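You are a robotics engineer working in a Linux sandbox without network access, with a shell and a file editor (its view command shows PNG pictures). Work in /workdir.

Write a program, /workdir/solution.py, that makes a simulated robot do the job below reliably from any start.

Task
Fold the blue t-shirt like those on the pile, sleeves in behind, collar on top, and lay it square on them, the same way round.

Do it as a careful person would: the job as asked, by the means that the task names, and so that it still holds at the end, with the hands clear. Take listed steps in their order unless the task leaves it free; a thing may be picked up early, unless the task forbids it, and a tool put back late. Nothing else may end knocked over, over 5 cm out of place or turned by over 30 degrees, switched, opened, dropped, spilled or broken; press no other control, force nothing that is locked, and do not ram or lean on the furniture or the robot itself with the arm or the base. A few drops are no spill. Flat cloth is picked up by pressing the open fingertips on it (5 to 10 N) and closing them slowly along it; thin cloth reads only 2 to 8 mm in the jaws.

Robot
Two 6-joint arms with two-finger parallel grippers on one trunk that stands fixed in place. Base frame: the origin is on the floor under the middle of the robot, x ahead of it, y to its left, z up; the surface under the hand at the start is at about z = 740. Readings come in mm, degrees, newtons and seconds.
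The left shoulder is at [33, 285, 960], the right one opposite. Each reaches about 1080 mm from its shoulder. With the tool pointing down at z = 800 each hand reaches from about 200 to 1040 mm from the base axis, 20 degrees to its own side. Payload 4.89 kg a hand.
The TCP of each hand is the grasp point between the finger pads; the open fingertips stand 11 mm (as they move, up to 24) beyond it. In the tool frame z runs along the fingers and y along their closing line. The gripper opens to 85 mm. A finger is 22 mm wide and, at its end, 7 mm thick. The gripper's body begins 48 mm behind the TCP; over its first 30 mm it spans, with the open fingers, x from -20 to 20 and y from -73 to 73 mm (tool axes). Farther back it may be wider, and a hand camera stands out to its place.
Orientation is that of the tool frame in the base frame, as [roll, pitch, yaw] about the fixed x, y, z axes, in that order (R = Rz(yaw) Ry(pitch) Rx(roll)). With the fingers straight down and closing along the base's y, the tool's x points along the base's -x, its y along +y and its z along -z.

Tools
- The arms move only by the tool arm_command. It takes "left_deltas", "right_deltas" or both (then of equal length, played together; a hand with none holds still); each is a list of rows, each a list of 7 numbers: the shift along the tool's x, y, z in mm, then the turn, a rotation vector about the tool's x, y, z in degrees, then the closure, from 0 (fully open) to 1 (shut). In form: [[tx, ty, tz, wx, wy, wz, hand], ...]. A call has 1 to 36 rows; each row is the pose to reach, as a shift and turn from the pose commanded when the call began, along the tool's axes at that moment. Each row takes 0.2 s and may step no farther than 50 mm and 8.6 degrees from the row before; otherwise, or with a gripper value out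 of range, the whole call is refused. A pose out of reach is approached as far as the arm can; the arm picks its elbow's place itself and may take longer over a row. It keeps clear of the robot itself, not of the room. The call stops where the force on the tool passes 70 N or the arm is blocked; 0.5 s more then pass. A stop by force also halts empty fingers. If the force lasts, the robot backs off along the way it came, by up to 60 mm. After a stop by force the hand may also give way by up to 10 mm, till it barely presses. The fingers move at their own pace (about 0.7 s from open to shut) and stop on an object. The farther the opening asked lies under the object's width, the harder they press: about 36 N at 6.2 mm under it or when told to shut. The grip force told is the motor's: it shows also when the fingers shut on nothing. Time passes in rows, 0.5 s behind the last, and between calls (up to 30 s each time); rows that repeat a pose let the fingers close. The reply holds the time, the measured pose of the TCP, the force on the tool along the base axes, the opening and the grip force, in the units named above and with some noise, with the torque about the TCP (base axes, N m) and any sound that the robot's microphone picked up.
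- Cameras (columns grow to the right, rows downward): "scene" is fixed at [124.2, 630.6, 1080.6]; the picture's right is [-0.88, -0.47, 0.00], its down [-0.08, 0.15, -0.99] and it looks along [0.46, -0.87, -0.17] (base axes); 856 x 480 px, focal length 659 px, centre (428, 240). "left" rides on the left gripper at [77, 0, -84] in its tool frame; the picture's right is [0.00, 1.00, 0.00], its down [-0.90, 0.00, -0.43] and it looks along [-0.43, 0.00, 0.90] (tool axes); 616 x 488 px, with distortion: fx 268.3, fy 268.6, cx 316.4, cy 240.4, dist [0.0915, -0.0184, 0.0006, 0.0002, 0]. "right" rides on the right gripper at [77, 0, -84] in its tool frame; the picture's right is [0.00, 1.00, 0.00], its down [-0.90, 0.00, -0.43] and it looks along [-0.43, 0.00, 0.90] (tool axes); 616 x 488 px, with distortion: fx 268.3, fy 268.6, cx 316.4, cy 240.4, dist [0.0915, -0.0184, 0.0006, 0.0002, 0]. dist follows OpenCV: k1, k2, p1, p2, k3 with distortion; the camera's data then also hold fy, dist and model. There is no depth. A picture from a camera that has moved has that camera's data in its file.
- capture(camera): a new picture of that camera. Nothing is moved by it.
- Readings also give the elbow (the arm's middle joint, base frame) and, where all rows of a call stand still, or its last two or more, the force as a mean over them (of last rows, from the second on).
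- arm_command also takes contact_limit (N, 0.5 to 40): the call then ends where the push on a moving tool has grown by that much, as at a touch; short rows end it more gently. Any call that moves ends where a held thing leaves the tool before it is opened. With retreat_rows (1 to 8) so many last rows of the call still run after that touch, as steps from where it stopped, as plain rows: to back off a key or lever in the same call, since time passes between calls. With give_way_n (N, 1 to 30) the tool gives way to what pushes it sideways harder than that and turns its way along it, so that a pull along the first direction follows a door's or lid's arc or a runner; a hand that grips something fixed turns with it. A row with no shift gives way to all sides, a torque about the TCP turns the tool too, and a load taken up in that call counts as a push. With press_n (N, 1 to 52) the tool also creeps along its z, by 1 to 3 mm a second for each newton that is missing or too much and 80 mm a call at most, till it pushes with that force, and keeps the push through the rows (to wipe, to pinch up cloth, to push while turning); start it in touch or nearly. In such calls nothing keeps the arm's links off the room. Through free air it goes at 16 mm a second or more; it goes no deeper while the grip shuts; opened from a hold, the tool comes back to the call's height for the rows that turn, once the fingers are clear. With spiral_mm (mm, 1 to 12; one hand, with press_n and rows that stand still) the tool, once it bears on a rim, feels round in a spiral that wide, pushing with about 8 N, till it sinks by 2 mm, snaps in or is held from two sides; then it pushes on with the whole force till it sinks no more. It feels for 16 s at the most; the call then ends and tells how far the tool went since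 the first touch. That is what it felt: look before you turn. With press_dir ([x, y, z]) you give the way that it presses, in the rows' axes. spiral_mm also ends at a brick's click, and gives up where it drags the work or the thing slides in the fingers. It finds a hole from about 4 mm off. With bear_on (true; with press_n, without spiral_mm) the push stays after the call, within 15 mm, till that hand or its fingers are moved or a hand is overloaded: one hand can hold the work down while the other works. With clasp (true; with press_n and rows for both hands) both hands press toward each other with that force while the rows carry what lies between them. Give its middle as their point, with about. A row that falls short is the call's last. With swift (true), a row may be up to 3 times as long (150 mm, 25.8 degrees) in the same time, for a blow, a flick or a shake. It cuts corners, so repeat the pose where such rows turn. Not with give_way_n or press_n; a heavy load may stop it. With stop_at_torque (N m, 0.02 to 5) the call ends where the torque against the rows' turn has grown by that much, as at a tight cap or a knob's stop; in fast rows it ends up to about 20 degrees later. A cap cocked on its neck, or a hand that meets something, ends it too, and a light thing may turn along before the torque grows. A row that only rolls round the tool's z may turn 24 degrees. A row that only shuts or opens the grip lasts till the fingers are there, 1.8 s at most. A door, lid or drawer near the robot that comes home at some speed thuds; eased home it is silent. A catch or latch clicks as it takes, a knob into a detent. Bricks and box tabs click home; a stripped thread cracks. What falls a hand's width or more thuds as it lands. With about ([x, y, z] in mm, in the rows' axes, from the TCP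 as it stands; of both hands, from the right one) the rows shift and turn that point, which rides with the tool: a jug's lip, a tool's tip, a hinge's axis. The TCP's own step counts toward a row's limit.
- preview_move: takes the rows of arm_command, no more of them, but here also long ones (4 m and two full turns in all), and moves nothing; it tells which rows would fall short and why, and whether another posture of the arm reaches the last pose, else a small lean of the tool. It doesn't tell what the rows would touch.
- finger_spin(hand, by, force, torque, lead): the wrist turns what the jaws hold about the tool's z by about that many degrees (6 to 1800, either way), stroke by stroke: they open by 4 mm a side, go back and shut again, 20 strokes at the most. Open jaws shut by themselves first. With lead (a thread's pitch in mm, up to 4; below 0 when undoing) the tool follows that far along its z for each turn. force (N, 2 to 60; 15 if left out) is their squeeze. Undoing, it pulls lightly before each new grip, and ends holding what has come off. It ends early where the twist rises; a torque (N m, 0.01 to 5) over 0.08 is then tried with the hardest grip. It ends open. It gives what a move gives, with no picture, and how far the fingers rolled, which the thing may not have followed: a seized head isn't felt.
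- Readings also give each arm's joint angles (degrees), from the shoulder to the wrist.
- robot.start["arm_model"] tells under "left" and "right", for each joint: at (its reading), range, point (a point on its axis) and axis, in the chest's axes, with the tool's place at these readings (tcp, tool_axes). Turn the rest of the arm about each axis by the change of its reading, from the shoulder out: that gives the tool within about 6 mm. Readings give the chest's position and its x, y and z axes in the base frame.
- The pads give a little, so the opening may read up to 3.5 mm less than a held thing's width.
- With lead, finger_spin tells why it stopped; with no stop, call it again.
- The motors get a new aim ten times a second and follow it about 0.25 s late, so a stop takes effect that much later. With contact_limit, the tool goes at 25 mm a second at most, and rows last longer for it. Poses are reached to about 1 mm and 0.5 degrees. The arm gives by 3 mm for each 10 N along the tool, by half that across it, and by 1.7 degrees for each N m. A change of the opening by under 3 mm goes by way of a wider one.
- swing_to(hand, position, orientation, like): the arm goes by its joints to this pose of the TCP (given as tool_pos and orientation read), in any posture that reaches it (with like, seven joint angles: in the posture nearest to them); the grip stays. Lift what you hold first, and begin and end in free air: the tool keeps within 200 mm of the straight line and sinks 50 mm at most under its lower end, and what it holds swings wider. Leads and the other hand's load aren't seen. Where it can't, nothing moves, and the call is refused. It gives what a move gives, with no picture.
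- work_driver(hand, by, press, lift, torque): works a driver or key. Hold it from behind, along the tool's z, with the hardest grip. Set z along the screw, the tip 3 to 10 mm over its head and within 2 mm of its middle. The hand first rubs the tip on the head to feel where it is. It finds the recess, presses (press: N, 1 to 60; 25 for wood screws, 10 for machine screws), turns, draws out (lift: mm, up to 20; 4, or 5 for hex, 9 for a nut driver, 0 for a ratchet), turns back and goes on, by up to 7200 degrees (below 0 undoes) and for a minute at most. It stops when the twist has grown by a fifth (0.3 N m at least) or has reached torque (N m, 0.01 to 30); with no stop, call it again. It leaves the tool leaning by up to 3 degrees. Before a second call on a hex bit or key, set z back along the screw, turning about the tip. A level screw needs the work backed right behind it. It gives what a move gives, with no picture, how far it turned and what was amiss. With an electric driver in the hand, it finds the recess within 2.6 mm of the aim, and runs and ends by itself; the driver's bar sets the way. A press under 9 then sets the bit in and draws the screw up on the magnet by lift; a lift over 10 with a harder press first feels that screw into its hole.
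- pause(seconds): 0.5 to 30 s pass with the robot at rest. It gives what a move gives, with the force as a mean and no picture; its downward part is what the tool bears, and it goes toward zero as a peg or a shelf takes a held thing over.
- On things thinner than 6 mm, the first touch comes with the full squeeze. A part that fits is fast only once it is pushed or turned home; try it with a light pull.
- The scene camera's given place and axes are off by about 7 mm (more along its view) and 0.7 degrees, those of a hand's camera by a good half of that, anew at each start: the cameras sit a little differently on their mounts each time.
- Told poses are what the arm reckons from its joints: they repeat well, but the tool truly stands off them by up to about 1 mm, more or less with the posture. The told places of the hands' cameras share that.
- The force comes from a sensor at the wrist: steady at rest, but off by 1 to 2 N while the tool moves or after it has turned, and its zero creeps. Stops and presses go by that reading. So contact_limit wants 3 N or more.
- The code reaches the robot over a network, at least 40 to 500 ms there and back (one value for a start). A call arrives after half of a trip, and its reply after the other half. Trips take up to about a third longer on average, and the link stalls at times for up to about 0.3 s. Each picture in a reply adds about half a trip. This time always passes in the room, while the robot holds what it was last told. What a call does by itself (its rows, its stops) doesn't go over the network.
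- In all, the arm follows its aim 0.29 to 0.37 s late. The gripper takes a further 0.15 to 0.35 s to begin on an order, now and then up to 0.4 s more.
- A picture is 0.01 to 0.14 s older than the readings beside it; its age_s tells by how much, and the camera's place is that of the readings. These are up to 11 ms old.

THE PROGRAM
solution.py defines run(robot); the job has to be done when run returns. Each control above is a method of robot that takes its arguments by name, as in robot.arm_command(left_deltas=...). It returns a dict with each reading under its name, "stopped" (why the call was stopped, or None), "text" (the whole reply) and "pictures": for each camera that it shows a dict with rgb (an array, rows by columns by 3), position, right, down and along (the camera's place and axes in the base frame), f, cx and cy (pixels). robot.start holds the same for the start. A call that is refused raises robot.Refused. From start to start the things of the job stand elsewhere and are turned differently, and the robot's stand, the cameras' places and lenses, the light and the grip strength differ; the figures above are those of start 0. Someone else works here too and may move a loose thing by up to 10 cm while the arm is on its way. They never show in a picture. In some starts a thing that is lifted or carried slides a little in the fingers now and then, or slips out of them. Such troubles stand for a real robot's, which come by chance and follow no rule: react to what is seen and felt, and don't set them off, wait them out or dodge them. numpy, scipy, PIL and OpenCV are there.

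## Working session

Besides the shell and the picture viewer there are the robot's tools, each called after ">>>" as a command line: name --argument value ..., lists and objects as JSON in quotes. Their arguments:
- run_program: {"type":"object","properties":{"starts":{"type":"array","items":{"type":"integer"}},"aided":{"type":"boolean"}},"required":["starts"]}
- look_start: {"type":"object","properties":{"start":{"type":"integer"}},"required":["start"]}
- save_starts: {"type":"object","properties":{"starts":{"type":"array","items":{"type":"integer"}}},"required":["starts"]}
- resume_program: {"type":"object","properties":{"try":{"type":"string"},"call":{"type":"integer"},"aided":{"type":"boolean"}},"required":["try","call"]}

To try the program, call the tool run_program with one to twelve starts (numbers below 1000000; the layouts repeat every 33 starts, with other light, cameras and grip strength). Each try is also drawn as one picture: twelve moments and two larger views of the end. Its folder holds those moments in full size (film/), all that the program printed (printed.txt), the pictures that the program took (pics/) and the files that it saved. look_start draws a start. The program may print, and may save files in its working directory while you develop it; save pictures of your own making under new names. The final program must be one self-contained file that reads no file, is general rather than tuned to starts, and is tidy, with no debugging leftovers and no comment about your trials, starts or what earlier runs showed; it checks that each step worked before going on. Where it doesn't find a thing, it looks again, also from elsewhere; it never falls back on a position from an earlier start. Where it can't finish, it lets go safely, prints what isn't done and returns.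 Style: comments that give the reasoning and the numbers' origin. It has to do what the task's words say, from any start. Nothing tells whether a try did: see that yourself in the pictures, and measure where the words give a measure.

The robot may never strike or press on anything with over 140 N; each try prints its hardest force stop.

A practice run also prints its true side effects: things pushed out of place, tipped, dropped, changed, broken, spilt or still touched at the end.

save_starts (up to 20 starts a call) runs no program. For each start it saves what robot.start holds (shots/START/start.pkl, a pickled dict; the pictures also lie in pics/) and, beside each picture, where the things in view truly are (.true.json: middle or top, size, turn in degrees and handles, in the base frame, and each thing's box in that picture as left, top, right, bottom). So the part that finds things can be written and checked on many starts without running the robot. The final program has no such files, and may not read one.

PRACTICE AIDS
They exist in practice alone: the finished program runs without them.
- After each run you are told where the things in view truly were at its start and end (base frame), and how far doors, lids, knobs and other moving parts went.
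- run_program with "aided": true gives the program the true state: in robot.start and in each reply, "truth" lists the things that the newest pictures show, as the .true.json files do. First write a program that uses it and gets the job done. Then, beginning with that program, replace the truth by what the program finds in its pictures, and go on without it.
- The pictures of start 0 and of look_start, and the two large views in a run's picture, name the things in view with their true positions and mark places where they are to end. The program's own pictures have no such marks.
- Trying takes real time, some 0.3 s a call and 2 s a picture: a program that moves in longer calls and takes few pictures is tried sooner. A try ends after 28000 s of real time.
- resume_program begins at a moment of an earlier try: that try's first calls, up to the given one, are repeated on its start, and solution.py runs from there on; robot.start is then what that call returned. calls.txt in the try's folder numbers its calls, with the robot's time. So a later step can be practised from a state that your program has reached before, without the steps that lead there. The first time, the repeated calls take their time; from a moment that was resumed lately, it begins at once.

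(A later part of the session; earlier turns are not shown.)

```bash
cd /workdir/dev; cat p3_see.py p4_scene.py p5_shirt.py
```

```text
class Patch:
    """A square-pixel map of part of a level plane; rows run along x, columns along y."""

    def __init__(self, centre, half, step):
        self.step, self.origin = step, np.asarray(centre[:2], float) - half
        ticks = np.arange(0, 2 * half, step)
        self.xy = np.stack(np.meshgrid(ticks, ticks, indexing="ij"), -1) + self.origin

    def sample(self, image, xy):
        index = np.clip(np.rint((xy - self.origin) / self.step).astype(int), 0, len(image) - 1)
        return image[index[..., 0], index[..., 1]]

    def outline(self, mask, spacing=4.0):
        """The largest blob's outline, anticlockwise, as evenly spaced points."""
        contours = cv2.findContours(mask.astype("u1"), cv2.RETR_EXTERNAL, cv2.CHAIN_APPROX_NONE)[0]
        points = max(contours, key=cv2.contourArea)[:, 0, ::-1] * self.step + self.origin
        return resample(ndimage.gaussian_filter1d(points, 1.0, axis=0, mode="wrap"), spacing)

    def fill(self, outline):
        mask = np.zeros(self.xy.shape[:2], "u1")
        corners = np.rint((outline - self.origin)[:, ::-1] / self.step).astype("i4")
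        return cv2.fillPoly(mask, [corners], 1) > 0


def area_of(outline):
    return 0.5 * cross(outline, np.roll(outline, -1, 0)).sum()


def resample(outline, spacing):
    outline = outline if area_of(outline) > 0 else outline[::-1]
    ring = np.vstack([outline, outline[:1]])
    length = np.r_[0, np.cumsum(np.linalg.norm(np.diff(ring, axis=0), axis=1))]
    ticks = np.linspace(0, length[-1], max(int(length[-1] / spacing), 8), endpoint=False)
    return np.column_stack([np.interp(ticks, length, column) for column in ring.T])


class View:
    """One picture with its camera's place."""

    def __init__(self, picture, camera, correction=np.zeros(6)):
        self.camera, self.rgb = camera, np.asarray(picture["rgb"], "u1")
        self.told = (np.array(picture["position"], float),
                     np.column_stack([picture[k] for k in ("right", "down", "along")]))
        self.position, self.axes = self.corrected(correction)
        self.lens = np.array([[picture["f"], 0, picture["cx"]],
                              [0, picture.get("fy", picture["f"]), picture["cy"]], [0, 0, 1]], float)
        self.distortion = np.array(picture.get("dist", np.zeros(5)), float)
        self.clear = self.unhidden()

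    def corrected(self, correction):
        """Place and axes after a small shift (mm) and turn (degrees) in the camera's own axes."""
        position, axes = self.told
        return position + axes @ correction[:3], axes @ Rotation.from_rotvec(correction[3:], degrees=True).as_matrix()

    def unhidden(self):
        """Pixels that the hand's own fingers leave free: these are dark and rise from the lower edge,
        to no higher than the picture's middle."""
        bright = cv2.GaussianBlur(self.rgb, (0, 0), 1.5).max(2)
        dark = bright < 0.55 * np.percentile(bright, 80)
        dark[:len(dark) // 2 + 10] = False
        dark = cv2.morphologyEx(dark.astype("u1"), cv2.MORPH_CLOSE, np.ones((15, 15), "u1"))
        labels = ndimage.label(dark)[0]
        fingers = np.isin(labels, labels[-1][labels[-1] > 0])
        return cv2.dilate(fingers.astype("u1"), np.ones((19, 19), "u1")) == 0

    def pixels(self, points):
        local = (points - self.position) @ self.axes
        x, y = np.moveaxis(local[..., :2] / np.maximum(local[..., 2:], 1.0), -1, 0)
        k1, k2, p1, p2, k3 = self.distortion
        r2 = np.minimum(x * x + y * y, 3.0)       # the lens model turns back far outside the picture
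        gain = 1 + r2 * (k1 + r2 * (k2 + r2 * k3))
        u = self.lens[0, 0] * (x * gain + 2 * p1 * x * y + p2 * (r2 + 2 * x * x)) + self.lens[0, 2]
        v = self.lens[1, 1] * (y * gain + 2 * p2 * x * y + p1 * (r2 + 2 * y * y)) + self.lens[1, 2]
        return np.where(r2 < 3.0, u, -99).astype("f4"), np.where(r2 < 3.0, v, -99).astype("f4")

    def hide(self, points):
        """Leave out the pixels covered by the convex body with these corners."""
        u, v = self.pixels(points)
        corners = np.column_stack([u, v])[u != -99]
        if len(corners) > 2:
            self.clear &= cv2.fillConvexPoly(np.zeros(self.clear.shape, "u1"), cv2.convexHull(corners.astype("i4")), 1) == 0

    def from_above(self, patch, height):
        """The picture laid onto the plane so high over the table, and where it covers that plane."""
        u, v = self.pixels(np.dstack([patch.xy, np.full(patch.xy.shape[:2], TABLE + height)]))
        seen = cv2.remap(self.clear.astype("f4"), u, v, cv2.INTER_LINEAR) > 0.99
        return cv2.remap(self.rgb, u, v, cv2.INTER_LINEAR), seen

    def colours(self, patch, height):
        """Masks of the patch: seen, blue cloth, bare table, and not blue but bright (print).
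        The table is grey, so its colour tells each picture's cast and exposure."""
        image, seen = self.from_above(patch, height)
        log = np.log(cv2.GaussianBlur(image.astype("f4"), (0, 0), 0.8) + 12)
        blue, green, light = log[..., 2] - log[..., 0], log[..., 1] - log[..., ::2].mean(2), log.mean(2)
        grey = seen & (abs(blue) < 0.25) & (abs(green) < 0.1) & (light > np.log(85))
        if grey.sum() > 200:
            blue, green, light = (c - np.median(c[grey]) for c in (blue, green, light))
        else:
            light = light - np.log(170)
        cloth = seen & (blue > 0.26) & (green < 0.42 * blue)
        table = seen & (abs(blue) < 0.1) & (abs(green) < 0.055) & (light > -0.55) & (light < 0.3)
        return seen, cloth, table, seen & (blue < 0.26) & (light > -0.15)


def landmarks(view, patch):
    """SIFT features of the view from above, which looks alike from any pose, with their rays."""
    image, seen = view.from_above(patch, 20.0)
    grey = cv2.createCLAHE(2.0).apply(image[..., 0])
    mask = cv2.erode(seen.astype("u1"), np.ones((11, 11), "u1"))
    keys, codes = cv2.SIFT_create(900, contrastThreshold=0.025, enable_precise_upscale=True).detectAndCompute(grey, mask)
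    xy = np.array([k.pt[::-1] for k in keys]).reshape(-1, 2) * patch.step + patch.origin
    rays = unit(np.column_stack([xy, np.full(len(xy), TABLE + 20.0)]) - view.position) @ view.axes
    return xy, rays, codes


def calibrate(views, centre):
    """The hand cameras sit about 4 mm and 0.4 degrees off their told places, which is 6 mm on the
    table. Find the corrections that make the rays to the same landmark meet."""
    patch = Patch(centre, 640, 1.6)
    marks = [landmarks(view, patch) for view in views]
    pairs = []
    for a, b in combinations(range(len(views)), 2):
        if min(len(marks[a][0]), len(marks[b][0])) < 2:
            continue
        found = cv2.BFMatcher().knnMatch(marks[a][2], marks[b][2], k=2)
        i, j = np.array([(m.queryIdx, m.trainIdx) for m, n in found if m.distance < 0.75 * n.distance], int).reshape(-1, 2).T
        near = np.linalg.norm(marks[a][0][i] - marks[b][0][j], axis=1) < 90
        pairs.append((a, b, marks[a][1][i[near]], marks[b][1][j[near]]))

    def misses(x):
        places = [view.corrected(x.reshape(2, 6)[HANDS.index(view.camera)]) for view in views]
        gaps = [unit(np.cross(ra @ places[a][1].T, rb @ places[b][1].T)) @ (places[a][0] - places[b][0])
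                for a, b, ra, rb in pairs]
        gaps = np.concatenate([[0.0], *gaps])
        # False matches count little (Cauchy, 1 mm); the told places count by their stated errors.
        return np.r_[np.sign(gaps) * np.sqrt(np.log1p(gaps ** 2)), x / np.tile([2.5] * 3 + [0.25] * 3, 2)]

    return dict(zip(HANDS, least_squares(misses, np.zeros(12), max_nfev=40).x.reshape(2, 6)))


def disc(radius):
    return cv2.getStructuringElement(cv2.MORPH_ELLIPSE, (2 * int(radius) + 1,) * 2)


def opened(mask, radius):
    return cv2.morphologyEx(mask.astype("u1"), cv2.MORPH_OPEN, disc(radius)) > 0


def closed(mask, radius):
    return cv2.morphologyEx(mask.astype("u1"), cv2.MORPH_CLOSE, disc(radius)) > 0


def blobs(mask, least):
    labels, count = ndimage.label(mask)
    return [labels == k for k in np.flatnonzero(np.bincount(labels.ravel()) >= least) if k]


def silhouette(views, patch, height):
    """Where the plane at this height cuts through garments: the cells that (nearly) every view
    that sees them shows as cloth or as print enclosed by cloth. Also the print, and what was seen."""
    seen, cloth, white = (np.zeros(patch.xy.shape[:2]) for _ in range(3))
    for view in views:
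        sees, blue, _, bright = view.colours(patch, height)
        solid = sees & ~np.any(blobs(opened(sees & ~blue, 1), 14000 / patch.step ** 2), axis=0)
        seen, cloth, white = seen + sees, cloth + solid, white + (solid & bright)
    return (cloth > 0.8 * seen), (white > 0.5 * seen), seen > 0


def fit_box(outline, angle):
    """The box around an outline, turned like the rectangle that best follows its sides (rounded
    corners and lumps count little there). Gives its axes, from its middle, and (width, length)."""
    def misses(x):
        return (np.abs(Axes(x[:2], x[2]).local(outline)) - x[3:] / 2).max(1)

    guess = np.r_[outline.mean(0), angle, 0.95 * np.ptp(Axes((0, 0), angle).local(outline), axis=0)]
    axes = Axes((0, 0), least_squares(misses, guess, loss="soft_l1", f_scale=2.0).x[2])
    u, v = axes.local(outline).T
    bounds = np.array([np.percentile(u, [5, 95]), [v.min(), v.max()]])
    return Axes(axes.world(bounds.mean(1)), axes.collar), np.ptp(bounds, axis=1)


class Folded:
    """The top of a stack of folded shirts: middle, the way the collar points, size, height, print."""

    def __init__(self, views, near):
        patch = Patch(near, 200, 2.0)
        inner = np.linalg.norm(patch.xy - near, axis=-1) < 110
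        self.height = min(range(10, 130, 3), key=lambda height: self.disagreement(views, near, height))
        # The rounded edges lie about 10 mm lower than the top.
        cloth = opened(silhouette(views, patch, self.height - 10)[0], 2)
        cloth = max(blobs(cloth, 1), key=lambda blob: (blob & inner).sum())
        self.outline = patch.outline(cloth)
        _, sides, angle = cv2.minAreaRect(self.outline.astype("f4"))
        axes, self.size = fit_box(self.outline, angle + 90 * (sides[1] > sides[0]))
        self.fullness = area_of(self.outline) / self.size.prod()
        # The print is on the chest, so the collar is at the other end.
        self.print = patch.xy[cloth & silhouette(views, patch, self.height)[1]]
        self.axes = Axes(axes.origin, wrap(axes.collar + 180 * (axes.local(self.print)[:, 1].sum() < 0)))

    @staticmethod
    def disagreement(views, near, height):
        """Laid onto the plane of the top shirt, all views show its print in the same place."""
        patch = Patch(near, 100, 3.0)
        layers = [view.colours(patch, height) for view in views]
        seen, white = sum(layer[0].astype(float) for layer in layers), sum(layer[3].astype(float) for layer in layers)
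        return (white * (seen - white)).sum() / max((white * (seen - 1)).sum(), 1)

    def corners(self, margin=0.0):
        signs = np.array([[1, 1], [1, -1], [-1, -1], [-1, 1]])
        return self.axes.world(signs * (self.size / 2 + margin))


def find_pile(views, patch):
    """Of the blue things, the pile is the rectangle with a print on it."""
    cloth = opened(silhouette(views, patch, 45.0)[0], 40 / patch.step)
    stacks = [Folded(views, patch.xy[blob].mean(0)) for blob in blobs(cloth, 15000 / patch.step ** 2)]
    stacks = [s for s in stacks if s.fullness > 0.82 and len(s.print) > 300]
    return max(stacks, key=lambda s: s.fullness, default=None)


def table_top(views, patch, inside):
    """The stretch of table, bare or under cloth, around a point that is known to be on it."""
    layers = [view.colours(patch, 0.0) for view in views]
    seen = sum(layer[0].astype(int) for layer in layers)
    top = sum((layer[1] | layer[2]).astype(int) for layer in layers) > 0.5 * seen
    top = opened(closed(top | silhouette(views, patch, 0.0)[0], 6 / patch.step), 70 / patch.step)
    labels = ndimage.label(top)[0]
    return top & (labels == patch.sample(labels, inside))


# Half the outline of such a shirt lying flat, (u, v) in mm as measured from above: back of the
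# neck, collar point, shoulder, the cuff's two corners, armpit, hem corner.
HALF_PATTERN = np.array([(0, 10), (25, 8), (46, 0), (58, 13), (100, 30), (150, 50),
                         (205, 77), (252, 115), (199, 193), (157, 182), (157, 432)], float)
PATTERN = resample(np.vstack([HALF_PATTERN, HALF_PATTERN[:0:-1] * [-1, 1]]), 8.0)
CUFF, ARMPIT, HEM = HALF_PATTERN[[7, 9, 10]]
CORNERS = np.array([CUFF, HEM])


def align(model, outline, axes, mutual=False, scale=15.0):
    """Shift and turn `axes` until the `model` points (in these axes) lie on the outline; points
    more than about `scale` off count little. Gives the axes and the mean distance left."""
    on_outline, on_model = cKDTree(outline), cKDTree(model)
    for _ in range(25):
        a, b = model, outline[on_outline.query(axes.world(model))[1]]
        if mutual:
            a, b = np.vstack([a, model[on_model.query(axes.local(outline))[1]]]), np.vstack([b, outline])
        gaps = np.linalg.norm(axes.world(a) - b, axis=1)
        weights = 1 / (1 + (gaps / scale) ** 2)
        from_middle, to_middle = np.average(a, 0, weights), np.average(b, 0, weights)
        a, b = axes.world(a) - axes.world(from_middle), b - to_middle
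        collar = axes.collar + np.degrees(np.arctan2(weights @ cross(a, b), weights @ (a * b).sum(1)))
        axes = Axes(Axes(to_middle, collar).world(-from_middle), collar)
    return axes, np.minimum(gaps, 50).mean()


class Shirt:
    """The loose shirt as it is seen from above."""

    def __init__(self, outline, face_up, axes=None):
        self.outline, self.face_up, self.axes = outline, face_up, axes
        self.middle = (outline.min(0) + outline.max(0)) / 2
        self.spread = area_of(outline) / area_of(PATTERN)
        if axes is None:
            guesses = [Axes(Axes(outline.mean(0), a).world(-PATTERN.mean(0)), a) for a in range(0, 360, 15)]
            fits = [align(PATTERN, outline[::2], guess, True) for guess in guesses]
            self.axes, self.misfit = min(fits, key=lambda fit: fit[1] + 0.1 * self.stray_notches(fit[0]))
            if self.misfit < 10:        # nearly flat: the body alone gives the axes, wherever the sleeves lie
                self.axes = align(PATTERN[abs(PATTERN[:, 0]) <= HEM[0]], outline, self.axes, scale=6.0)[0]

    def stray_notches(self, axes):
        """How far the outline's notches lie from the armpits: this tells a side from the hem."""
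        before, after = np.roll(self.outline, 8, 0), np.roll(self.outline, -8, 0)
        depth = np.maximum(cross(unit(after - before), self.outline - before), 0.01)
        off = np.linalg.norm(abs(axes.local(self.outline)) - ARMPIT, axis=1)
        return np.average(np.minimum(off, 200), weights=depth ** 3)

    def local(self):
        return self.axes.local(self.outline)

    def extreme(self, direction, v_range=(-np.inf, np.inf)):
        """The outline's farthest point in a direction, in the shirt's axes."""
        points = self.local()
        outside = abs(points[:, 1] - np.clip(points[:, 1], *v_range))
        return points[np.argmax(points @ direction - 10 * outside)]

    def edge(self, start, direction):
        """Where the ray from `start` last leaves the outline, in the shirt's axes."""
        start, direction = np.array(start, float), np.array(direction, float)
        points = self.local() - start
        along, off = points @ direction, abs(cross(points, direction))
        return start + direction * along[off < off.min() + 3].max()

    def corners(self, side):
        """The cuff's upper corner and the hem's corner on one side, in the shirt's axes."""
        return np.array([self.extreme((side, -0.15), (20, 230)), self.extreme((side, 1))])

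    def disorder(self, side):
        """How far the two corners of a side lie from where a flat shirt has them, in sum."""
        return np.linalg.norm(abs(self.corners(side)) - CORNERS, axis=1).sum()

    def flaw(self):
        """How far the outline strays from the flat shirt's, at worst."""
        points = self.local()
        return max(cKDTree(points).query(PATTERN)[0].max(), cKDTree(PATTERN).query(points)[0].max())

    def tips(self):
        """The two points of the outline that lie farthest apart."""
        apart = np.linalg.norm(self.outline[:, None] - self.outline, axis=-1)
        return self.outline[list(np.unravel_index(apart.argmax(), apart.shape))]

    def outward(self, tip):
        """The direction in which a corner of the outline points."""
        nearby = self.outline[np.linalg.norm(self.outline - tip, axis=1) < 45]
        return bearing(tip - nearby.mean(0) + 5 * unit(tip - self.middle))
```

```bash
cd /workdir/dev; cat p6_hold.py
```

```text
OPENING = 44.0      # jaws before a pinch: the inner finger INSET inside the edge, the outer one clear of it
INSET = 28.0
LAYER = 0.8         # what one layer of this cloth adds to the jaws' reading
DRAG = 50.0
GRIP_U = 60.0
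V = dict(hem_in=20, scoop=10, taper=(1, 17), bulge=8)

# The inner finger comes down on `point` and stays there, so that the garment is not dragged; the
# outer one slides in from the bearing `outward`, which may be varied within `turns` to gain reach.
# Tilting the jaws by `scoop` keeps the outer finger on the table beside a thick edge. A good
# pinch holds at least so many `layers`.
Pinch = namedtuple("Pinch", "point outward turns scoop layers", defaults=(0.0, 2))
# Where both hands' fingertips go next, at one height or each at its own.
Leg = namedtuple("Leg", "points height kind speed name", defaults=("low", 150.0, None))


class Hold:
    """The planned route on which two hands pinch the cloth, carry it along legs and rise again."""

    def __init__(self, body, pinches, legs, level=0.0, stiff=False, from_here=True):
        self.forward = unit(np.mean(legs[-1].points, 0) - np.mean(legs[-2].points, 0))
        legs = legs + [Leg(legs[-1].points + 25 * self.forward, legs[-1].height + 70)]
        held = np.array([pinch.point for pinch in pinches])
        rough = awkwardness(body, [(held, 0)] + [leg[:2] for leg in legs])

        def planned(k, ways):
            hands, ways = HANDS[::1 - 2 * k], np.array(ways)
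            stops = self.stops(hands, held, ways, legs, level)
            for stop, (h, way, pinch) in product(stops[:2], zip(hands, ways, pinches)):
                stop.poses[h][4:] = -pinch.scoop * heading(way)
            shifts = [np.r_[-OPENING / 2 * heading(way), 0] for way in ways]
            stops[1].slides = dict(zip(hands, shifts))
            cost, route = body.plan(stops, from_here)
            cost += 2 * rough[k] + sum(((way - pinch.outward) / 30) ** 2 for way, pinch in zip(ways, pinches))
            return cost, route, stops, list(zip(hands, shifts, pinches)), k

        best = (np.inf,)
        for k in np.argsort(rough):
            if rough[k] < min(rough) + (3 if best[0] < body.IMPOSSIBLE else 8):
                ways = [self.easiest_way(body, h, pinch) for h, pinch in zip(HANDS[::1 - 2 * k], pinches)]
                best = min(best, planned(k, ways), key=itemgetter(0))
        if 1 <= best[0] / body.IMPOSSIBLE < 6:     # what suits each hand alone may not suit both
            fans = [pinch.outward + np.linspace(*pinch.turns, 3) for pinch in pinches]
            best = min(best, *(planned(best[-1], ways) for ways in product(*fans)), key=itemgetter(0))
        self.cost, self.route, stops, self.pinches, _ = best
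        if stiff and self.cost < body.IMPOSSIBLE:
            cost, route = body.plan(self.untwisted(stops, self.route), from_here)
            self.route = route if cost < body.IMPOSSIBLE else self.route
        for stop, poses in self.route:
            for pose in poses.values():     # a leaning fingertip, 22 mm wide, comes down with its corner
                pose[2] += 11 * np.sin(np.radians(np.linalg.norm(pose[4:]))) * (stop.name in ("down", "laid"))

    @staticmethod
    def easiest_way(body, hand, pinch):
        """A pinching hand can lean only across its closing line, so far away that line must turn."""
        def cost(way):
            tip = at(pinch.point + OPENING / 2 * heading(way), 0)
            poses = [np.r_[tip, body.unwound(hand, tip, way + turn), 0, 0] for turn in (90, -90)]
            return (((way - pinch.outward) / 30) ** 2
                    + 2 * min(body.choices(hand, Stop(None, "pinch"), pose)[0][0] for pose in poses))

        return min(pinch.outward + np.arange(min(pinch.turns), max(pinch.turns) + 1, 12), key=cost)

    def stops(self, hands, held, ways, legs, level):
        """Both hands turn with the line between them, and never the way round that crosses the arms."""
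        sides = np.array([1, -1] if hands == HANDS else [-1, 1])

        def stop(points, height, turn, *rest):
            places = zip(hands, points, height + np.zeros(2), ways + 90 + turn)
            return Stop({h: np.r_[at(p, z), yaw, 0, 0] for h, p, z, yaw in places}, *rest)

        def state(points, height):
            line = sides @ points
            return np.r_[np.mean(points, 0), 90 + wrap(bearing(line) - 90), np.linalg.norm(line), height + np.zeros(2)]

        jaws = held + OPENING / 2 * heading(ways)
        stops = [stop(jaws, level + 90, 0, "pinch", 230.0, "over"),
                 stop(jaws, level + 3 - tip_shortfall(OPENING), 0, "pinch", 120.0, "down")]
        first = before = state(held, level)
        for leg in legs:
            after = state(leg.points, leg.height)
            for step in np.linspace(before, after, int(abs(after[2] - before[2]) // 22) + 2)[1:]:
                points = step[:2] + np.outer(sides, heading(step[2])) * step[3] / 2
                stops.append(stop(points, step[4:], step[2] - first[2], leg.kind, leg.speed))
            stops[-1].name, before = leg.name, after
        return stops

    def width(self):
        left, right = (self.route[-1][1][h][:3] for h in HANDS)
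        return np.linalg.norm(left - right)

    def narrow(self, width, until=None):
        """Bring the hands to no more than this far apart, up to the waypoint of that name."""
        for stop, poses in self.route:
            line = poses["left"][:3] - poses["right"][:3]
            step = unit(line) * max(np.linalg.norm(line) - width, 0) / 2
            poses["left"][:3] -= step
            poses["right"][:3] += step
            if until and stop.name == until:
                break

    @staticmethod
    def untwisted(stops, route):
        """A thick packet would be wrung if the hands pitched while they hold it, so they wish for
        the pitch that the hardest waypoint needs from the pinch on."""
        for h in HANDS:
            pitch = max((poses[h][4:] @ heading(poses[h][3]) for stop, poses in route if stop.poses), key=abs)
            for stop, poses in route:
                if stop.poses:
                    stop.poses[h][4:] += pitch * heading(poses[h][3])
        return stops


def awkwardness(body, path):
    """A quick guess at what a hold costs, for each way of sharing it between the hands. `path`
    lists (pair of points, height); the pairs may be whole arrays of candidates."""
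    bases = np.array([body.arms[h].base[:2] for h in HANDS])
    costs = [0.0, 0.0]
    for k, order in enumerate((1, -1)):
        for points, height in path:
            points = points[..., ::order, :]
            # Upright hands reach 920 mm and leaning ones 1060, less above the shoulders.
            far = np.linalg.norm(points - bases, axis=-1) + 0.15 * np.maximum(height - 220, 0)
            reach = np.maximum([(far - 860) / 100, (far - 1020) / 15, (380 - points[..., 0]) / 70], 0)
            uncrossed = cross(unit(points - bases), unit(points[..., :1, :] - points[..., 1:, :])).max(-1)
            costs[k] = costs[k] + ((reach ** 2).sum((0, -1)) + (np.maximum(0.8 - uncrossed, 0) / 0.3) ** 2) / len(path)
    return costs


def laying(pinches, ends, way, hang):
    """Lift cloth until it hangs free, `hang` below each hand, and draw it down along `way`. The
    hands go DRAG farther than they sink, so that what already lies on the table is pulled smooth."""
    hang = hang + np.zeros(2)
    start = ends - (hang[:, None] + DRAG) * way
    return pinches, [Leg(np.array([pinch.point for pinch in pinches]), 100, speed=200.0),
                     Leg(start, hang + 20, "free", 230.0, "hung"),
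                     Leg(start + 25 * way, hang - 15, "free", 230.0),
                     Leg(ends - (70 + 0.7 * DRAG) * way, 55, speed=230.0),
                     Leg(ends, 8, speed=120.0, name="laid")]


def cuff_pinch(body, axes, corner):
    """A cuff at the end of the arms' reach is taken farther up the shoulder seam, across that seam.
    Gives the pinch and by how much it was moved, in the shirt's axes."""
    side = np.sign(corner[0])
    far = min(np.linalg.norm(axes.world(corner) - arm.base[:2]) for arm in body.arms.values())
    moved = np.clip(far - 1020, 0, 50) * np.array([-side, -0.45])
    turns = side * np.array([-96, -24 if moved.any() else 36])
    return Pinch(axes.world(corner - [side * INSET, 0] + moved), bearing(side * axes.u), turns), moved


def side_points(side):
    """Where a hold by cuff and hem corner sits, in the flat shirt's axes."""
    return np.array([CUFF - [12, 3], HEM - 10]) * [side, 1]


def side_lay(body, axes, corners, place, side):
    """Take the shirt by the two corners of a side, and lay these at the given side of `place`.
    What the pinches gather up brings the shirt 18 mm after the hands and 10 mm toward the hem."""
    cuff, moved = cuff_pinch(body, axes, corners[0])
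    diagonal = unit(np.sign(corners[0, 0]) * axes.u + axes.v)
    hem = Pinch(axes.world(corners[1]) - INSET * diagonal, bearing(diagonal), (-48, 60))
    held = side_points(1) - [abs(moved), (0, 0)]
    return laying([cuff, hem], place.world((held - [18, 10]) * [side, 1]), side * place.u, held[:, 0] + CUFF[0] - 10)


def turning(starts, ends, drop):
    """Turn an edge over. The hands go straight up to above the fold and straight down again, so that
    the cloth always hangs slack from them and what lies on the table is not pulled along."""
    way = np.linalg.norm(ends - starts, axis=1)
    return [Leg(starts + part * (ends - starts), part * drop + rise * way, name=name) for part, rise, name in
            ((0.15, 0.2, None), (0.42, 0.42, None), (0.58, 0.42, None), (0.85, 0.17, None), (1.0, 0.0, "laid"))]


def fold_line(v, width):
    """How far from the middle a side is folded. The fold runs narrower toward the hem, so that the
    lower half later hides behind the upper."""
    return width / 2 - np.interp(v, (CUFF[1], HEM[1]), V["taper"])


def side_fold(body, axes, corners, width):
    """Sleeve and hem corner go in together; the bend itself takes up about 12 mm. Neither outer
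    finger may come from the other hand's side: it would gather up the cloth between the hands."""
    side = np.sign(corners[0, 0])
    pinches = [cuff_pinch(body, axes, corners[0])[0],
               Pinch(axes.world(corners[1] - [side * INSET, 18]), bearing(side * axes.u), (0, 96 * side))]
    starts = np.array([pinch.point for pinch in pinches])
    u, v = axes.local(starts).T
    ends = np.column_stack([side * (2 * fold_line(v, width) + 12) - u, v + [5, -5]])
    return pinches, turning(starts, axes.world(ends), 12)


def hem_fold(axes, hem_points, length):
    """The hem goes up behind the shoulders. The thick bend takes up about 20 mm."""
    starts = hem_points - [0, INSET]
    ends = np.column_stack([starts[:, 0], 2 * length - starts[:, 1] + 20])
    starts, ends = axes.world(starts), axes.world(ends)
    return [Pinch(p, bearing(axes.v), (-36, 36), V["scoop"], 3) for p in starts], turning(starts, ends, 20), 2.0


def stacking(axes, length, pile, short=0.0):
    """Hang the packet up by its fold, which pins all flaps, set its collar on the pile's collar
    and lower it toward the pile's fold: that turns it face up. `axes` start at its collar."""
    held = axes.world(mirrored(GRIP_U, length - 32))
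    hang = length - 6
    over_pile = lambda v: pile.axes.world(mirrored(-GRIP_U, v + short - length / 2))
    legs = [Leg(held - 0.3 * hang * axes.v, 0.68 * hang),
            Leg(held - 0.8 * hang * axes.v, hang + 20),
            Leg(held - 0.8 * hang * axes.v, hang + pile.height + 40, name="hung"),
            Leg(over_pile(-4), hang + pile.height + 40, speed=180.0, name="above"),
            Leg(over_pile(-4), hang + pile.height, speed=100.0),
            Leg(over_pile(18), hang - 12 + pile.height, speed=100.0),
            Leg(over_pile(58 + V["bulge"]), hang - 58 + pile.height, speed=120.0),
            Leg(over_pile(hang - 70 + V["bulge"]), 70 + pile.height, speed=120.0),
            Leg(over_pile(hang - 16), pile.height + 19, speed=120.0, name="laid")]
    return [Pinch(p, bearing(axes.v), (-24, 24), 10, 6) for p in held], legs, 5.0, True
```

```bash
cd /workdir/dev; cat p7_job.py; cat dbg.py ecommon.py
```

```text
class Job:
    def __init__(self, robot):
        self.robot, self.body = robot, Body(robot)
        self.corrections = {h: np.zeros(6) for h in HANDS}
        self.pile = self.map = self.top = self.room = self.spot = None
        self.home = {h: self.body.pose(h) for h in HANDS}
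        self.shirt_near = self.taken_at = None
        self.let_go_at = np.zeros((2, 2))

    # ---- looking

    def pictures(self):
        return [View(self.robot.capture(camera=h)["pictures"][h], h, self.corrections[h]) for h in HANDS]

    def view(self, target, distance, aside=130.0, apart=0.0, ahead=None, turns=(0, 0)):
        """Both cameras look at `target` (or at points `apart` to each side of it), each from its own side."""
        body = self.body
        ahead = bearing(target) if ahead is None else ahead
        for extra in (0, 60, 120):
            left = heading(ahead + 90)
            cost, route = body.plan([Stop({h: body.viewpoint(h, at(target + s * apart * left, 0), distance,
                                                             ahead + turn, s * (aside + extra) * left)
                                           for h, s, turn in zip(HANDS, (1, -1), turns)}, "fixed")])
            if cost < body.IMPOSSIBLE:
                self.go(route)
                if min(body.opening.values()) < FULL_OPEN:      # wide fingers hide least, but need room
                    body.grip({h: FULL_OPEN for h in HANDS})
                return self.pictures()
        return []

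    def survey(self):
        """Find the blue things, then look at them from several sides: that corrects the cameras'
        places, and gives the pile and the free part of the table."""
        views = self.pictures()
        patch = Patch((650, 0), 800, 4.0)
        for elsewhere in ((600, 0), (550, 350), (550, -350), None):
            blue = opened(np.any([view.colours(patch, 30.0)[1] for view in views], 0), 8)
            blue = patch.xy[blue & (patch.xy[..., 0] > 200)]        # the arms have light blue caps
            if len(blue) > 1000:
                break
            if elsewhere is None:
                raise Setback("no blue shirts are to be seen")
            views += self.view(np.array(elsewhere, float), 600)
        middle = blue.mean(0)
        ahead = wrap(bearing(np.linalg.eigh(np.cov(blue.T))[1][:, 0]), 180)
        views += self.view(middle + 60 * heading(ahead), 600, 60, 150, ahead)
        for distance, aside, turn in ((430, 20, -80), (430, 60, 75), (380, 0, -150), (380, 0, 0)):
            views += self.view(middle, distance, aside, 150, ahead, (turn, -turn))
        self.corrections = calibrate(views, middle)
        for view in views:
            view.position, view.axes = view.corrected(self.corrections[view.camera])
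        self.map = Patch(middle, 800, 4.0)
        pile = find_pile(views, self.map)
        if pile is None:
            raise Setback("the pile of folded shirts is not to be seen")
        self.top = table_top(views, self.map, pile.axes.origin)
        self.note_pile(pile)
        loose = opened(silhouette(views, self.map, 10.0)[0], 3) & (self.room > 0)
        if not blobs(loose, 300):
            raise Setback("no loose shirt is to be seen beside the pile")
        self.shirt_near = self.map.xy[max(blobs(loose, 300), key=np.sum)].mean(0)

    def note_pile(self, pile):
        """Work out the free table, and the heights that hands and arms must keep above."""
        self.pile, patch = pile, self.map
        under_pile = patch.fill(pile.corners(12))
        free = self.top & ~under_pile
        self.room = (ndimage.distance_transform_edt(free) - ndimage.distance_transform_edt(~free)) * patch.step
        # Whatever is not bare table counts as 70 mm high, except the gap between table and robot.
        behind_edge = np.any([patch.sample(self.top, k * patch.xy) for k in np.linspace(0.3, 0.94, 17)], 0)
        things = cv2.dilate((under_pile | (behind_edge & ~self.top)).astype("u1"), disc(24 / patch.step))
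        heights = TABLE + things * max(70.0, pile.height + 10)
        self.body.ground = lambda xy: patch.sample(heights, xy)

    def see_shirt(self, near, distance=560.0, height=4.0):
        """The loose shirt's outline, and whether its print shows."""
        for _ in range(4):
            views = self.view(near, distance)
            for view in views:
                view.hide(np.array([at(c, h) for c in self.pile.corners(14) for h in (0, self.pile.height)]))
            patch = Patch(near, 480, 2.0)
            cloth, white, seen = silhouette(views, patch, height)
            cloth = opened(cloth, 2) & (self.map.sample(self.room, patch.xy) > -60)
            found = max(blobs(cloth, 3000), key=np.sum, default=None)
            if found is not None:
                outline = patch.outline(found)
                cut = patch.sample(cv2.dilate((~seen).astype("u1"), disc(3)), outline) > 0
                cut &= ~patch.sample(patch.fill(self.pile.corners(50)), outline)
                near = self.shirt_near = outline.mean(0)
                if cut.sum() < 3:
                    return outline, (white & found).sum() > 500
            distance = min(distance + 80, 700)
        self.shirt_near = None
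        raise Setback("the loose shirt is not to be seen")

    # ---- choosing places on the table

    def guess(self, *path):
        return np.minimum(*awkwardness(self.body, path))

    def best_place(self, footprint, guess_for, cost_of):
        """Where to lay something down. All places are rated by room and by a guess at the holds that
        follow; the best are planned in full, the more of them the harder they turn out."""
        def cramped(axes):
            return (np.maximum(45 - self.map.sample(self.room, axes.world(footprint)).min(-1), 0) / 14) ** 2

        def rated(middle, collar):
            place = Axes(Axes(middle, collar).world(-footprint.mean(0)), collar)
            return 8 * cramped(place) + cost_of(place), middle, place

        cells = self.map.xy[::5, ::5][self.room[::5, ::5] > 130]
        middles, collars = np.repeat(cells, 36, 0), np.tile(np.arange(0.0, 360, 10), len(cells))
        axes = Axes(Axes(middles[:, None], collars[:, None]).world(-footprint.mean(0)), collars[:, None])
        guesses = cramped(axes) + guess_for(axes)
        best = (np.inf,)
        for tried in range(1, 13):
            k = guesses.argmin()
            best = min(best, rated(middles[k], collars[k]), key=itemgetter(0))
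            if best[0] < 16 * tried:
                return best[2]
            guesses[(np.linalg.norm(middles - middles[k], axis=1) < 70) & (abs(wrap(collars - collars[k])) < 15)] = np.inf
        for _ in range(3):      # at the limit of reach a small shift or turn may do it
            for step in np.vstack([np.diag([20, 20, 7]), -np.diag([20, 20, 7])]):
                if best[0] > self.body.IMPOSSIBLE:
                    best = min(best, rated(best[1] + step[:2], best[2].collar + step[2]), key=itemgetter(0))
        return best[2]

    def fold_cost(self, place, from_here=False):
        """What the folds and the way to the pile would cost with the shirt flat in this place."""
        width, length = self.pile.size
        steps = [side_fold(self.body, place, CORNERS * [side, 1], width) for side in (1, -1)]
        steps += [hem_fold(place, mirrored(GRIP_U, HEM[1]), length), stacking(place, length, self.pile, self.short(length))[:3]]
        return sum(Hold(self.body, *step, from_here=from_here).cost for step in steps)

    def short(self, length):
        """By how much the hands fall short of hanging the packet over the pile's collar."""
        for short in np.arange(0.0, 100, 3):
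            points = self.pile.axes.world(mirrored(GRIP_U, short - length / 2 - 4))
            poses = [np.r_[at(p, length + self.pile.height + 34), self.pile.axes.collar + 90, 0, 0] for p in points]
            if all(self.body.choices(h, Stop(None), pose)[0][0] < self.body.IMPOSSIBLE for h, pose in zip(HANDS, poses)):
                return short
        return 0.0

    def choose_spot(self):
        """Where the shirt should lie face down to be folded."""
        length = self.pile.size[1]

        def guess_for(axes):
            sides = [axes.world((CORNERS - [(50, 20), (20, 5)]) * [side, 1]) for side in (1, -1)]
            lays = [self.guess((axes.world(side_points(side) * [0, 1] + [side * (CUFF[0] + DRAG), 0]), 460)) for side in (1, -1)]
            return (np.minimum(*lays) + sum(self.guess((points, 0)) for points in sides)
                    + self.guess(*[(axes.world(mirrored(GRIP_U, v)), 0) for v in (HEM[1] + 30, 80)])
                    + self.guess((axes.world(mirrored(GRIP_U, length)), 0), (self.pile.axes.world(mirrored(-GRIP_U, length)), 0)))

        def cost_of(place):
            # A laid shirt lies up to 5 degrees askew; the folds must be possible either way.
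            askew = [Axes(Axes(place.world(PATTERN.mean(0)), place.collar + a).world(-PATTERN.mean(0)), place.collar + a) for a in (-5, 5)]
            lays = [side_lay(self.body, place, CORNERS * [-side, 1], place, side) for side in (1, -1)]
            return np.mean([self.fold_cost(p) for p in askew]) + min(Hold(self.body, *lay, from_here=False).cost for lay in lays)

        self.spot = self.best_place(PATTERN[::3], guess_for, cost_of)

    # ---- handling

    def go(self, route, until=None):
        if not self.body.play(route, until):
            raise Setback(f"a move fell short ({self.body.now['stopped'] or 'out of reach'})")

    def take(self, hold):
        body = self.body
        if hold.cost >= body.IMPOSSIBLE:
            raise Setback("the cloth is out of reach")
        body.opening = {h: OPENING for h in HANDS}
        self.go(hold.route, "over")
        # The force sensors' zero creeps by up to 10 N, and a press goes by their reading.
        idle = self.robot.pause(seconds=0.5)
        self.taken_at = {h: body.pose(h) for h in HANDS}
        self.go(hold.route, "down")
        for h, shift, pinch in hold.pinches:
            self.pinch(h, shift, pinch.layers, idle[h + "_force"][2])

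    def pinch(self, hand, shift, layers, idle_force):
        """Press the fingertips on and shut them slowly; after a miss, try deeper and harder."""
        body = self.body
        down = body.pose(hand)
        for tries, force in enumerate((7.0, 9.0, 10.0)):
            if tries:
                again = down + np.r_[7 * tries * unit(shift), 0, 0, 0]
                raised = np.r_[30 * UP, 0, 0, 0]
                body.opening[hand] = OPENING
                body.command({hand: [body.pose(hand) + raised] * 2 + [again + raised] * 3 + [again + raised / 3, again]})
            body.grip({hand: 0.0}, 6, {hand: shift}, press_n=max(force + idle_force, 1.0), press_dir=(-body.frame(hand)[2]).tolist())
            if body.now[hand + "_gripper_width"] > (layers - 0.7) * LAYER:
                return
        raise Setback("the cloth could not be pinched")

    def check_held(self):
        """Two layers of this cloth read 1.4 mm or more; empty jaws read 0."""
        if min(self.body.now[h + "_gripper_width"] for h in HANDS) < 0.6:
            raise Setback("a hand holds no cloth")

    def carry(self, hold, until):
        self.go(hold.route, until)
        self.check_held()

    def tauten(self, most):
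        """Move the hands apart until the cloth pulls, and give the width at which it is just taut."""
        body = self.body
        line = body.tip("left") - body.tip("right")
        step = np.r_[unit(line), 0, 0, 0] * (most - np.linalg.norm(line)) / 2
        body.play([(Stop(None, speed=25.0), {h: body.pose(h) + s * step for h, s in zip(HANDS, (1, -1))})], contact_limit=3)
        return np.linalg.norm(body.tip("left") - body.tip("right"))

    def put_down(self, hold):
        """The hands move on while they open, so that the rear finger does not push the cloth back."""
        self.carry(hold, "laid")
        shifts = {h: 15 * np.r_[hold.forward, abs(self.body.frame(h)[2, 1])] for h in HANDS}
        self.body.grip({h: 30.0 for h in HANDS}, 3, shifts)
        self.taken_at, self.let_go_at = None, np.array([self.body.tip(h)[:2] for h in HANDS])
        self.go(hold.route)

    def let_go(self):
        """Bring whatever is held back to where it was taken up, and open the fingers low over the table."""
        body = self.body
        if self.taken_at:
            high = {h: np.r_[pose[:2], max(pose[2], body.tip(h)[2]), pose[3:]] for h, pose in self.taken_at.items()}
            low = {h: pose - np.r_[50 * UP, 0, 0, 0] for h, pose in self.taken_at.items()}
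            cost, route = body.plan([Stop(high, speed=150.0), Stop(low, speed=120.0)])
            if cost < body.IMPOSSIBLE:
                body.play(route)
        body.grip({h: OPENING for h in HANDS}, 2)
        self.taken_at = None

    def withdraw(self):
        """Raise the hands and take them to their places at the start: together, or one first."""
        body = self.body
        raised = {h: body.pose(h) + np.r_[max(TABLE + 200 - body.tip(h)[2], 0) * UP, 0, 0, 0] for h in HANDS}
        ways = [[raised, self.home], [self.home]] + [[raised, {**raised, h: self.home[h]}, self.home] for h in HANDS]
        cost, route = min((body.plan([Stop(poses) for poses in way]) for way in ways), key=itemgetter(0))
        if cost < body.IMPOSSIBLE:
            body.play(route)

    # ---- the steps

    def open_out(self, shirt):
        """Hang a crumpled shirt up by its two farthest tips and draw it out on the table."""
        body, tips = self.body, shirt.tips()
        if cross(tips[0] - tips[1], shirt.outline.mean(0) - tips[1]) < 0:
            tips = tips[::-1]       # so the side that lies on top stays on top
        pinches = [Pinch(tip - INSET * heading(shirt.outward(tip)), shirt.outward(tip), (-60, 60)) for tip in tips]
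        half = min(np.linalg.norm(tips[0] - tips[1]), 440) / 2
        # The cloth comes to lie up to 390 mm behind the hands, askew to one side or the other.
        half_print = np.array([(150, -10), (205, 190), (205, 272), (30, 385)], float)
        footprint = resample(np.vstack([half_print, half_print[::-1] * [-1, 1]]), 30)
        lay = lambda place: laying(pinches, place.world(mirrored(half, 0)), -place.v, 380.0)

        def onward(axes):
            return sum(self.guess((axes.world(np.array([(170, 60), (130, 330)]) * [side, 1]), 0),
                                  (self.spot.world(side_points(0)), 0)) for side in (1, -1))

        def guess_for(axes):
            ends = [(axes.world(mirrored(half, v)), height) for v, height in ((380 + DRAG, 400), (0, 0))]
            return self.guess((tips, 0), *ends) + onward(axes)

        place = self.best_place(footprint, guess_for, lambda p: Hold(body, *lay(p), from_here=False).cost + 8 * onward(p))
        return self.hang_and_lay(Hold(body, *lay(place)), 40, 8)

    def hang_and_lay(self, hold, slack, ease):
        """The route is planned for the widest hold; the cloth is lifted `slack` narrower, then pulled taut."""
        most = hold.width()
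        self.take(hold)
        hold.narrow(min(most - slack, np.linalg.norm(self.body.tip("left") - self.body.tip("right"))), "hung")
        self.carry(hold, "hung")
        hold.narrow(self.tauten(most + ease) - ease)
        self.put_down(hold)
        return np.mean([self.body.tip(h)[:2] for h in HANDS], 0) - 200 * hold.forward

    def lay_by_side(self, shirt):
        """Hung by the cuff and the hem corner of one side, the shirt and its other sleeve fall straight.
        So the better side is taken, the sides take turns, and the shirt is laid face down if it can be."""
        options = []
        for side, toward in product((1, -1), repeat=2):
            pinches, legs = side_lay(self.body, shirt.axes, shirt.corners(side), self.spot, toward)
            hold = Hold(self.body, pinches, legs)
            ends_face_up = shirt.face_up != (side != toward)
            held_last = shirt.spread > 0.87 and np.linalg.norm(self.let_go_at - pinches[0].point, axis=1).min() < 90
            options.append((hold.cost + 2 * max(shirt.disorder(side) - 70, 0) + 80 * held_last + 40 * ends_face_up, hold))
        return self.hang_and_lay(min(options, key=itemgetter(0))[1], 45, 20)

    def look(self, near):
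        return Shirt(*self.see_shirt(near))

    def spread(self):
        """Lay the shirt out until it lies flat and face down. A pleat of 15 mm across it takes
        3.5 % off its area; the demands ease a little with each lay."""
        shirt = self.look(self.shirt_near)
        for lays in range(V.get("lays", 10)):
            ease = max(lays - 3, 0)
            flat = shirt.spread > 0.965 - 0.005 * ease and shirt.flaw() < 25 + 2 * ease
            if flat and not shirt.face_up and self.fold_cost(shirt.axes, True) < self.body.IMPOSSIBLE:
                return shirt
            recognised = shirt.spread > 0.55 and min(shirt.disorder(1), shirt.disorder(-1)) < 155
            shirt = self.look(self.lay_by_side(shirt) if recognised else self.open_out(shirt))
        raise Setback("the shirt will not lie flat")

    def follow(self, shirt, untouched, height):
        """Look again after a fold; the part of the outline that was left alone tells any shift."""
        outline, face_up = self.see_shirt(shirt.middle, 500.0, height)
        local = shirt.local()
        return Shirt(outline, face_up, align(local[untouched(*local.T)], outline, shirt.axes, scale=5.0)[0])

    def turn_over(self, step):
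        hold = Hold(self.body, *step)
        self.take(hold)
        self.put_down(hold)

    def fold_side(self, shirt, side):
        width = self.pile.size[0]
        self.turn_over(side_fold(self.body, shirt.axes, shirt.corners(side), width))
        shirt = self.follow(shirt, lambda u, v: (side * u < 0) | ((side * u < 65) & (v < 100)), 7.0)
        off = [side * shirt.edge((0, v), (side, 0))[0] - fold_line(v, width) for v in range(60, 400, 20)]
        if max(off) > 22 or np.mean(off[:9]) < -18:
            raise Setback("a side did not fold in straight")
        return shirt

    def fold_hem(self, shirt):
        length = self.pile.size[1] - 6
        v = shirt.edge((0, 0), (0, 1))[1] - INSET
        across = [shirt.edge((0, v), (side, 0))[0] - side * V["hem_in"] for side in (1, -1)]
        across = np.mean(across) + np.array([0.5, -0.5]) * max(across[0] - across[1], 112)
        self.turn_over(hem_fold(shirt.axes, np.array([shirt.edge((u, 0), (0, 1)) for u in across]), length))
        packet = self.follow(shirt, lambda u, v: v < length - 60, 14.0)
        size = fit_box(packet.outline, packet.axes.collar)[1]
        if abs(size - self.pile.size).max() > 28:
            raise Setback("the hem did not fold up to the pile's size")
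        return packet

    def stack(self, packet):
        axes, size = fit_box(packet.outline, packet.axes.collar)
        hold = Hold(self.body, *stacking(Axes(axes.world((0, -size[1] / 2)), axes.collar), size[1], self.pile, self.short(size[1])))
        self.take(hold)
        self.carry(hold, "hung")
        self.carry(hold, "above")
        self.put_down(hold)

    def pile_views(self):
        near = self.pile.axes.origin
        return self.view(near, 420, ahead=self.pile.axes.collar) + self.view(near, 420, turns=(-70, 70))

    def see_pile(self):
        return Folded(self.pile_views(), self.pile.axes.origin)

    def faults(self):
        return []

    def attempt(self):
        if self.shirt_near is None:
            self.survey()
            self.choose_spot()
        shirt = self.spread()
        self.note_pile(self.see_pile())
        for side in (1, -1):
            shirt = self.fold_side(shirt, side)
        self.stack(self.fold_hem(shirt))
        return self.faults()

    def work(self):
        for _ in range(V.get("attempts", 2)):
            try:
                faults = self.attempt()
                self.withdraw()
                return faults
            except (Setback, self.robot.Refused) as trouble:
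                print(f"Setback: {trouble}.")
                self.let_go()
                self.withdraw()
        return ["the shirt is not folded and stacked"]


import time as _time, pickle as _pickle
_T0=_time.time()
def LOG(*a):
    with open("log.txt","a") as f: print(*a,file=f)
class Spy:
    """dev wrapper: logs calls, saves pictures"""
    def __init__(s,robot):
        s._r=robot; s.Refused=robot.Refused; s.n=0; s.truth={}
        s.start=dict(robot.start)
        if "left_tool_pos" not in s.start: s.start.update(robot.pause(seconds=0.5))
        if "arm_model" not in s.start: s.start["arm_model"]=ARM_MODEL
        s._t(s.start)
    def _t(s,r):
        seen={}
        for t in r.get("truth") or []:
            if t["name"].startswith("folded") and t["centre"][2]<785: continue
            s.truth[t["name"]]=t
            if t["name"]=="blue t-shirt": seen=t
        return seen
    def __getattr__(s,name):
        f=getattr(s._r,name)
        def g(**k):
            r=f(**k); s.n+=1; t=s._t(r)
            if name=="capture":
                p=dict(r["pictures"][k["camera"]]); p["truth"]=r.get("truth"); p["camera"]=k["camera"]; p["read"]=getattr(s,"_last",None) if "_last" in s.__dict__ else None
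                _pickle.dump(p,open("c%03d_%s.pkl"%(s.n,k["camera"]),"wb"))
                LOG(s.n,"capture",k["camera"],{a:t[a] for a in("own_corners","neck","lies_open","top_z")} if t else "")
            elif "left_tool_pos" in r:
                s._last={a:b for a,b in r.items() if a not in("pictures","truth")}
                rows=len(k.get("left_deltas") or k.get("right_deltas") or [])
                extra=[l for l in r["text"].split("\n") if not l.startswith(("left_","right_","time_s","chest","left joints","right joints"))]
                I=lambda v:" ".join("%.0f"%x for x in v)
                LOG(s.n,name[:5],rows,{a:b for a,b in k.items() if "deltas" not in a} or "","t=%.1f w=%.0f"%(r["time_s"],_time.time()-_T0),*["|%s p %s f %s g %s"%(h[0].upper(),I(r[h+"_tool_pos"])," ".join("%.1f"%x for x in r[h+"_force"]),r[h+"_gripper_width"]) for h in HANDS],*[e[:150] for e in extra])
            return r
        return g
ARM_MODEL={'left': {'at': [11.23, 2.79, 0.0, 99.53, 102.36, 89.93, 11.4], 'range': [[-170.0, 170.0], [-95.0, 112.0], [0.0, 0.0], [2.0, 164.0], [-66.0, 273.0], [-170.0, 170.0], [-175.0, 175.0]], 'point': [[60.0, 420.0, 0.0], [33.1, 284.6, 0.0], [33.1, 284.6, 0.0], [78.9, 409.1, 424.5], [454.6, 334.5, 340.8], [429.8, 209.9, 340.8], [528.0, 190.3, 240.9]], 'axis': [[0.0, 0.0, -1.0], [0.1948, 0.9808, 0.0], [0.0, 0.0, 0.0], [0.1948, 0.9808, 0.0], [-0.1948, -0.9808, 0.0], [0.9808, -0.1948, 0.0007], [-0.0004, 0.0013, 1.0]], 'slides': [False, False, False, False, False, False, False], 'tcp': [528.0, 190.1, 98.9], 'tool_axes': [[-1.0, -0.0029, -0.0004], [-0.0029, 1.0, -0.0013], [0.0004, -0.0013, -1.0]]}, 'right': {'at': [2.16, 3.78, 0.0, 96.52, 100.29, 90.0, 2.18], 'range': [[-170.0, 170.0], [-95.0, 112.0], [0.0, 0.0], [2.0, 164.0], [-66.0, 273.0], [-170.0, 170.0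], [-175.0, 175.0]], 'point': [[60.0, -420.0, 0.0], [54.8, -282.1, 0.0], [54.8, -282.1, 0.0], [87.7, -412.0, 424.1], [473.1, -397.4, 354.0], [468.4, -270.5, 354.0], [568.3, -266.8, 254.0]], 'axis': [[0.0, 0.0, 1.0], [-0.0376, 0.9993, 0.0], [0.0, 0.0, 0.0], [-0.0376, 0.9993, 0.0], [0.0376, -0.9993, 0.0], [-0.9993, -0.0376, 0.0002], [-0.0002, 0.0001, -1.0]], 'slides': [False, False, False, False, False, False, False], 'tcp': [568.2, -266.7, 111.9], 'tool_axes': [[-1.0, 0.0004, 0.0002], [0.0004, 1.0, 0.0001], [-0.0002, 0.0001, -1.0]]}}
import inspect as _insp
R1=lambda v:np.round(np.asarray(v,float)).astype(int).tolist()
def dump(name,**k): _pickle.dump(k,open(name+".pk","wb"))
def why(b,route):
    for i,(st,p) in enumerate(route):
        B=[];out=[]
        for h in HANDS:
            a=b.arms[h]; sp,spin,bend,balls=a.posture(p[h][:3],leaned(p[h][3],p[h][None,4:])); B.append(balls)
            rough=a.side*(p[h][3]-bearing(p[h][:3]-a.base))-12; spin=rough+wrap(spin-rough); up=balls[:,2:-4]
            room=(up[...,2]-Arm.RADII[2:-4]-b.ground(up[...,:2]))[0]; post=(np.hypot(balls[...,0]-a.base[0],balls[...,1])-Arm.RADII-50).min()
            out+=[(h,k,round(float(v))) for k,v in dict(reach=6-sp[0],spin=abs(spin[0])-168,bend=100*(.3-bend[0]),post=-post,**{"room%d"%(room.argmin()+2):3-room.min()}).items() if v>0]
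        g=gaps_between(*B)[0,0]
        if out or g<8: LOG("#why",i,st.name,st.kind,out,"gap %.0f"%g,[R1(p[h]) for h in HANDS])
class Dev(Job):
    def survey(s):
        Job.survey(s); p=s.pile; LOG("#pile",R1(p.axes.origin),round(p.axes.collar,1),R1(p.size),p.height); dump("corr",**s.corrections)
    def choose_spot(s,*a):
        t=_time.process_time(); r=Job.choose_spot(s,*a); LOG("#spot",R1(s.spot.origin),s.spot.collar,"cpu %.1f"%(_time.process_time()-t)); return r
    def take(s,hold):
        LOG("#hold",_insp.stack()[2].function,round(hold.cost,1),"ways",",".join("%s%.0f"%(h[0],wrap(bearing(-x)-p.outward)) for h,x,p in hold.pinches),[(st.name,[R1(p[h]) for h in HANDS]) for st,p in hold.route if st.name in("down","laid")])
        if hold.cost>=1000: why(s.body,hold.route)
        if __import__("os").environ.get("ROUTE")==_insp.stack()[1].function: [print(st.name,st.kind,[R1(p[h]) for h in HANDS]) for st,p in hold.route]
        dump("h%03d"%s.robot.n,pts=[(st.name,[p[h].copy() for h in HANDS]) for st,p in hold.route if st.name in("down","laid")],shifts={h:x for h,x,_ in hold.pinches})
        Job.take(s,hold); LOG("#width",[s.body.now[h+"_gripper_width"] for h in HANDS])
    def tauten(s,most):
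        d=lambda:round(np.linalg.norm(s.body.tip("left")-s.body.tip("right"))); a=d(); w=Job.tauten(s,most); LOG("#taut",a,d(),bool(s.body.now["stopped"])); return w
    def carry(s,hold,until):
        names=[f.function for f in _insp.stack()]
        Job.carry(s,hold,until)
        if "stack" in names: LOG("#"+until,s.robot.n); [s.robot.capture(camera=c) for c in (HANDS if until=="above" else ())+("scene",)]
    def note(s,sh):
        dump("s%03d"%s.robot.n,outline=sh.outline,origin=sh.axes.origin,collar=sh.axes.collar)
        LOG("#shirt",s.robot.n,R1(sh.axes.origin),round(sh.axes.collar,1),"spread %.3f misfit %.1f flaw %.0f"%(sh.spread,getattr(sh,"misfit",0),sh.flaw()),sh.face_up,"L",R1([sh.edge(np.array([u,0]),(0,1))[1] for u in(-50,0,50)]),"W",R1([[sh.edge(np.array([0,v]),(k,0))[0] for k in(-1,1)] for v in(60,120,190,280,370) if v<sh.local()[:,1].max()]))
        return sh
    def look(s,near): return s.note(Job.look(s,near))
    def let_go(s): LOG("#!",__import__("sys").exc_info()[1]); Job.let_go(s)
    def follow(s,*a): return s.note(Job.follow(s,*a))
    def faults(s):
        f=s.see_pile(); p=s.pile
        LOG("#final",R1(p.axes.local(f.axes.origin)),"ang %.1f"%wrap(f.axes.collar-p.axes.collar),R1(f.size),"h",f.height,"full %.2f"%f.fullness,"print",len(f.print),R1(p.axes.local(f.print.mean(0))) if len(f.print) else None,{k:s.robot.truth["blue t-shirt"][k] for k in("top_z",)} if s.robot.truth else "")
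        if s.robot.truth: LOG("#corners",R1(p.axes.local(np.array(s.robot.truth["blue t-shirt"]["own_corners"])[:,:2])),R1(p.axes.local(s.robot.truth["blue t-shirt"]["neck"][:2])))
        s.robot.capture(camera="scene"); return []
```

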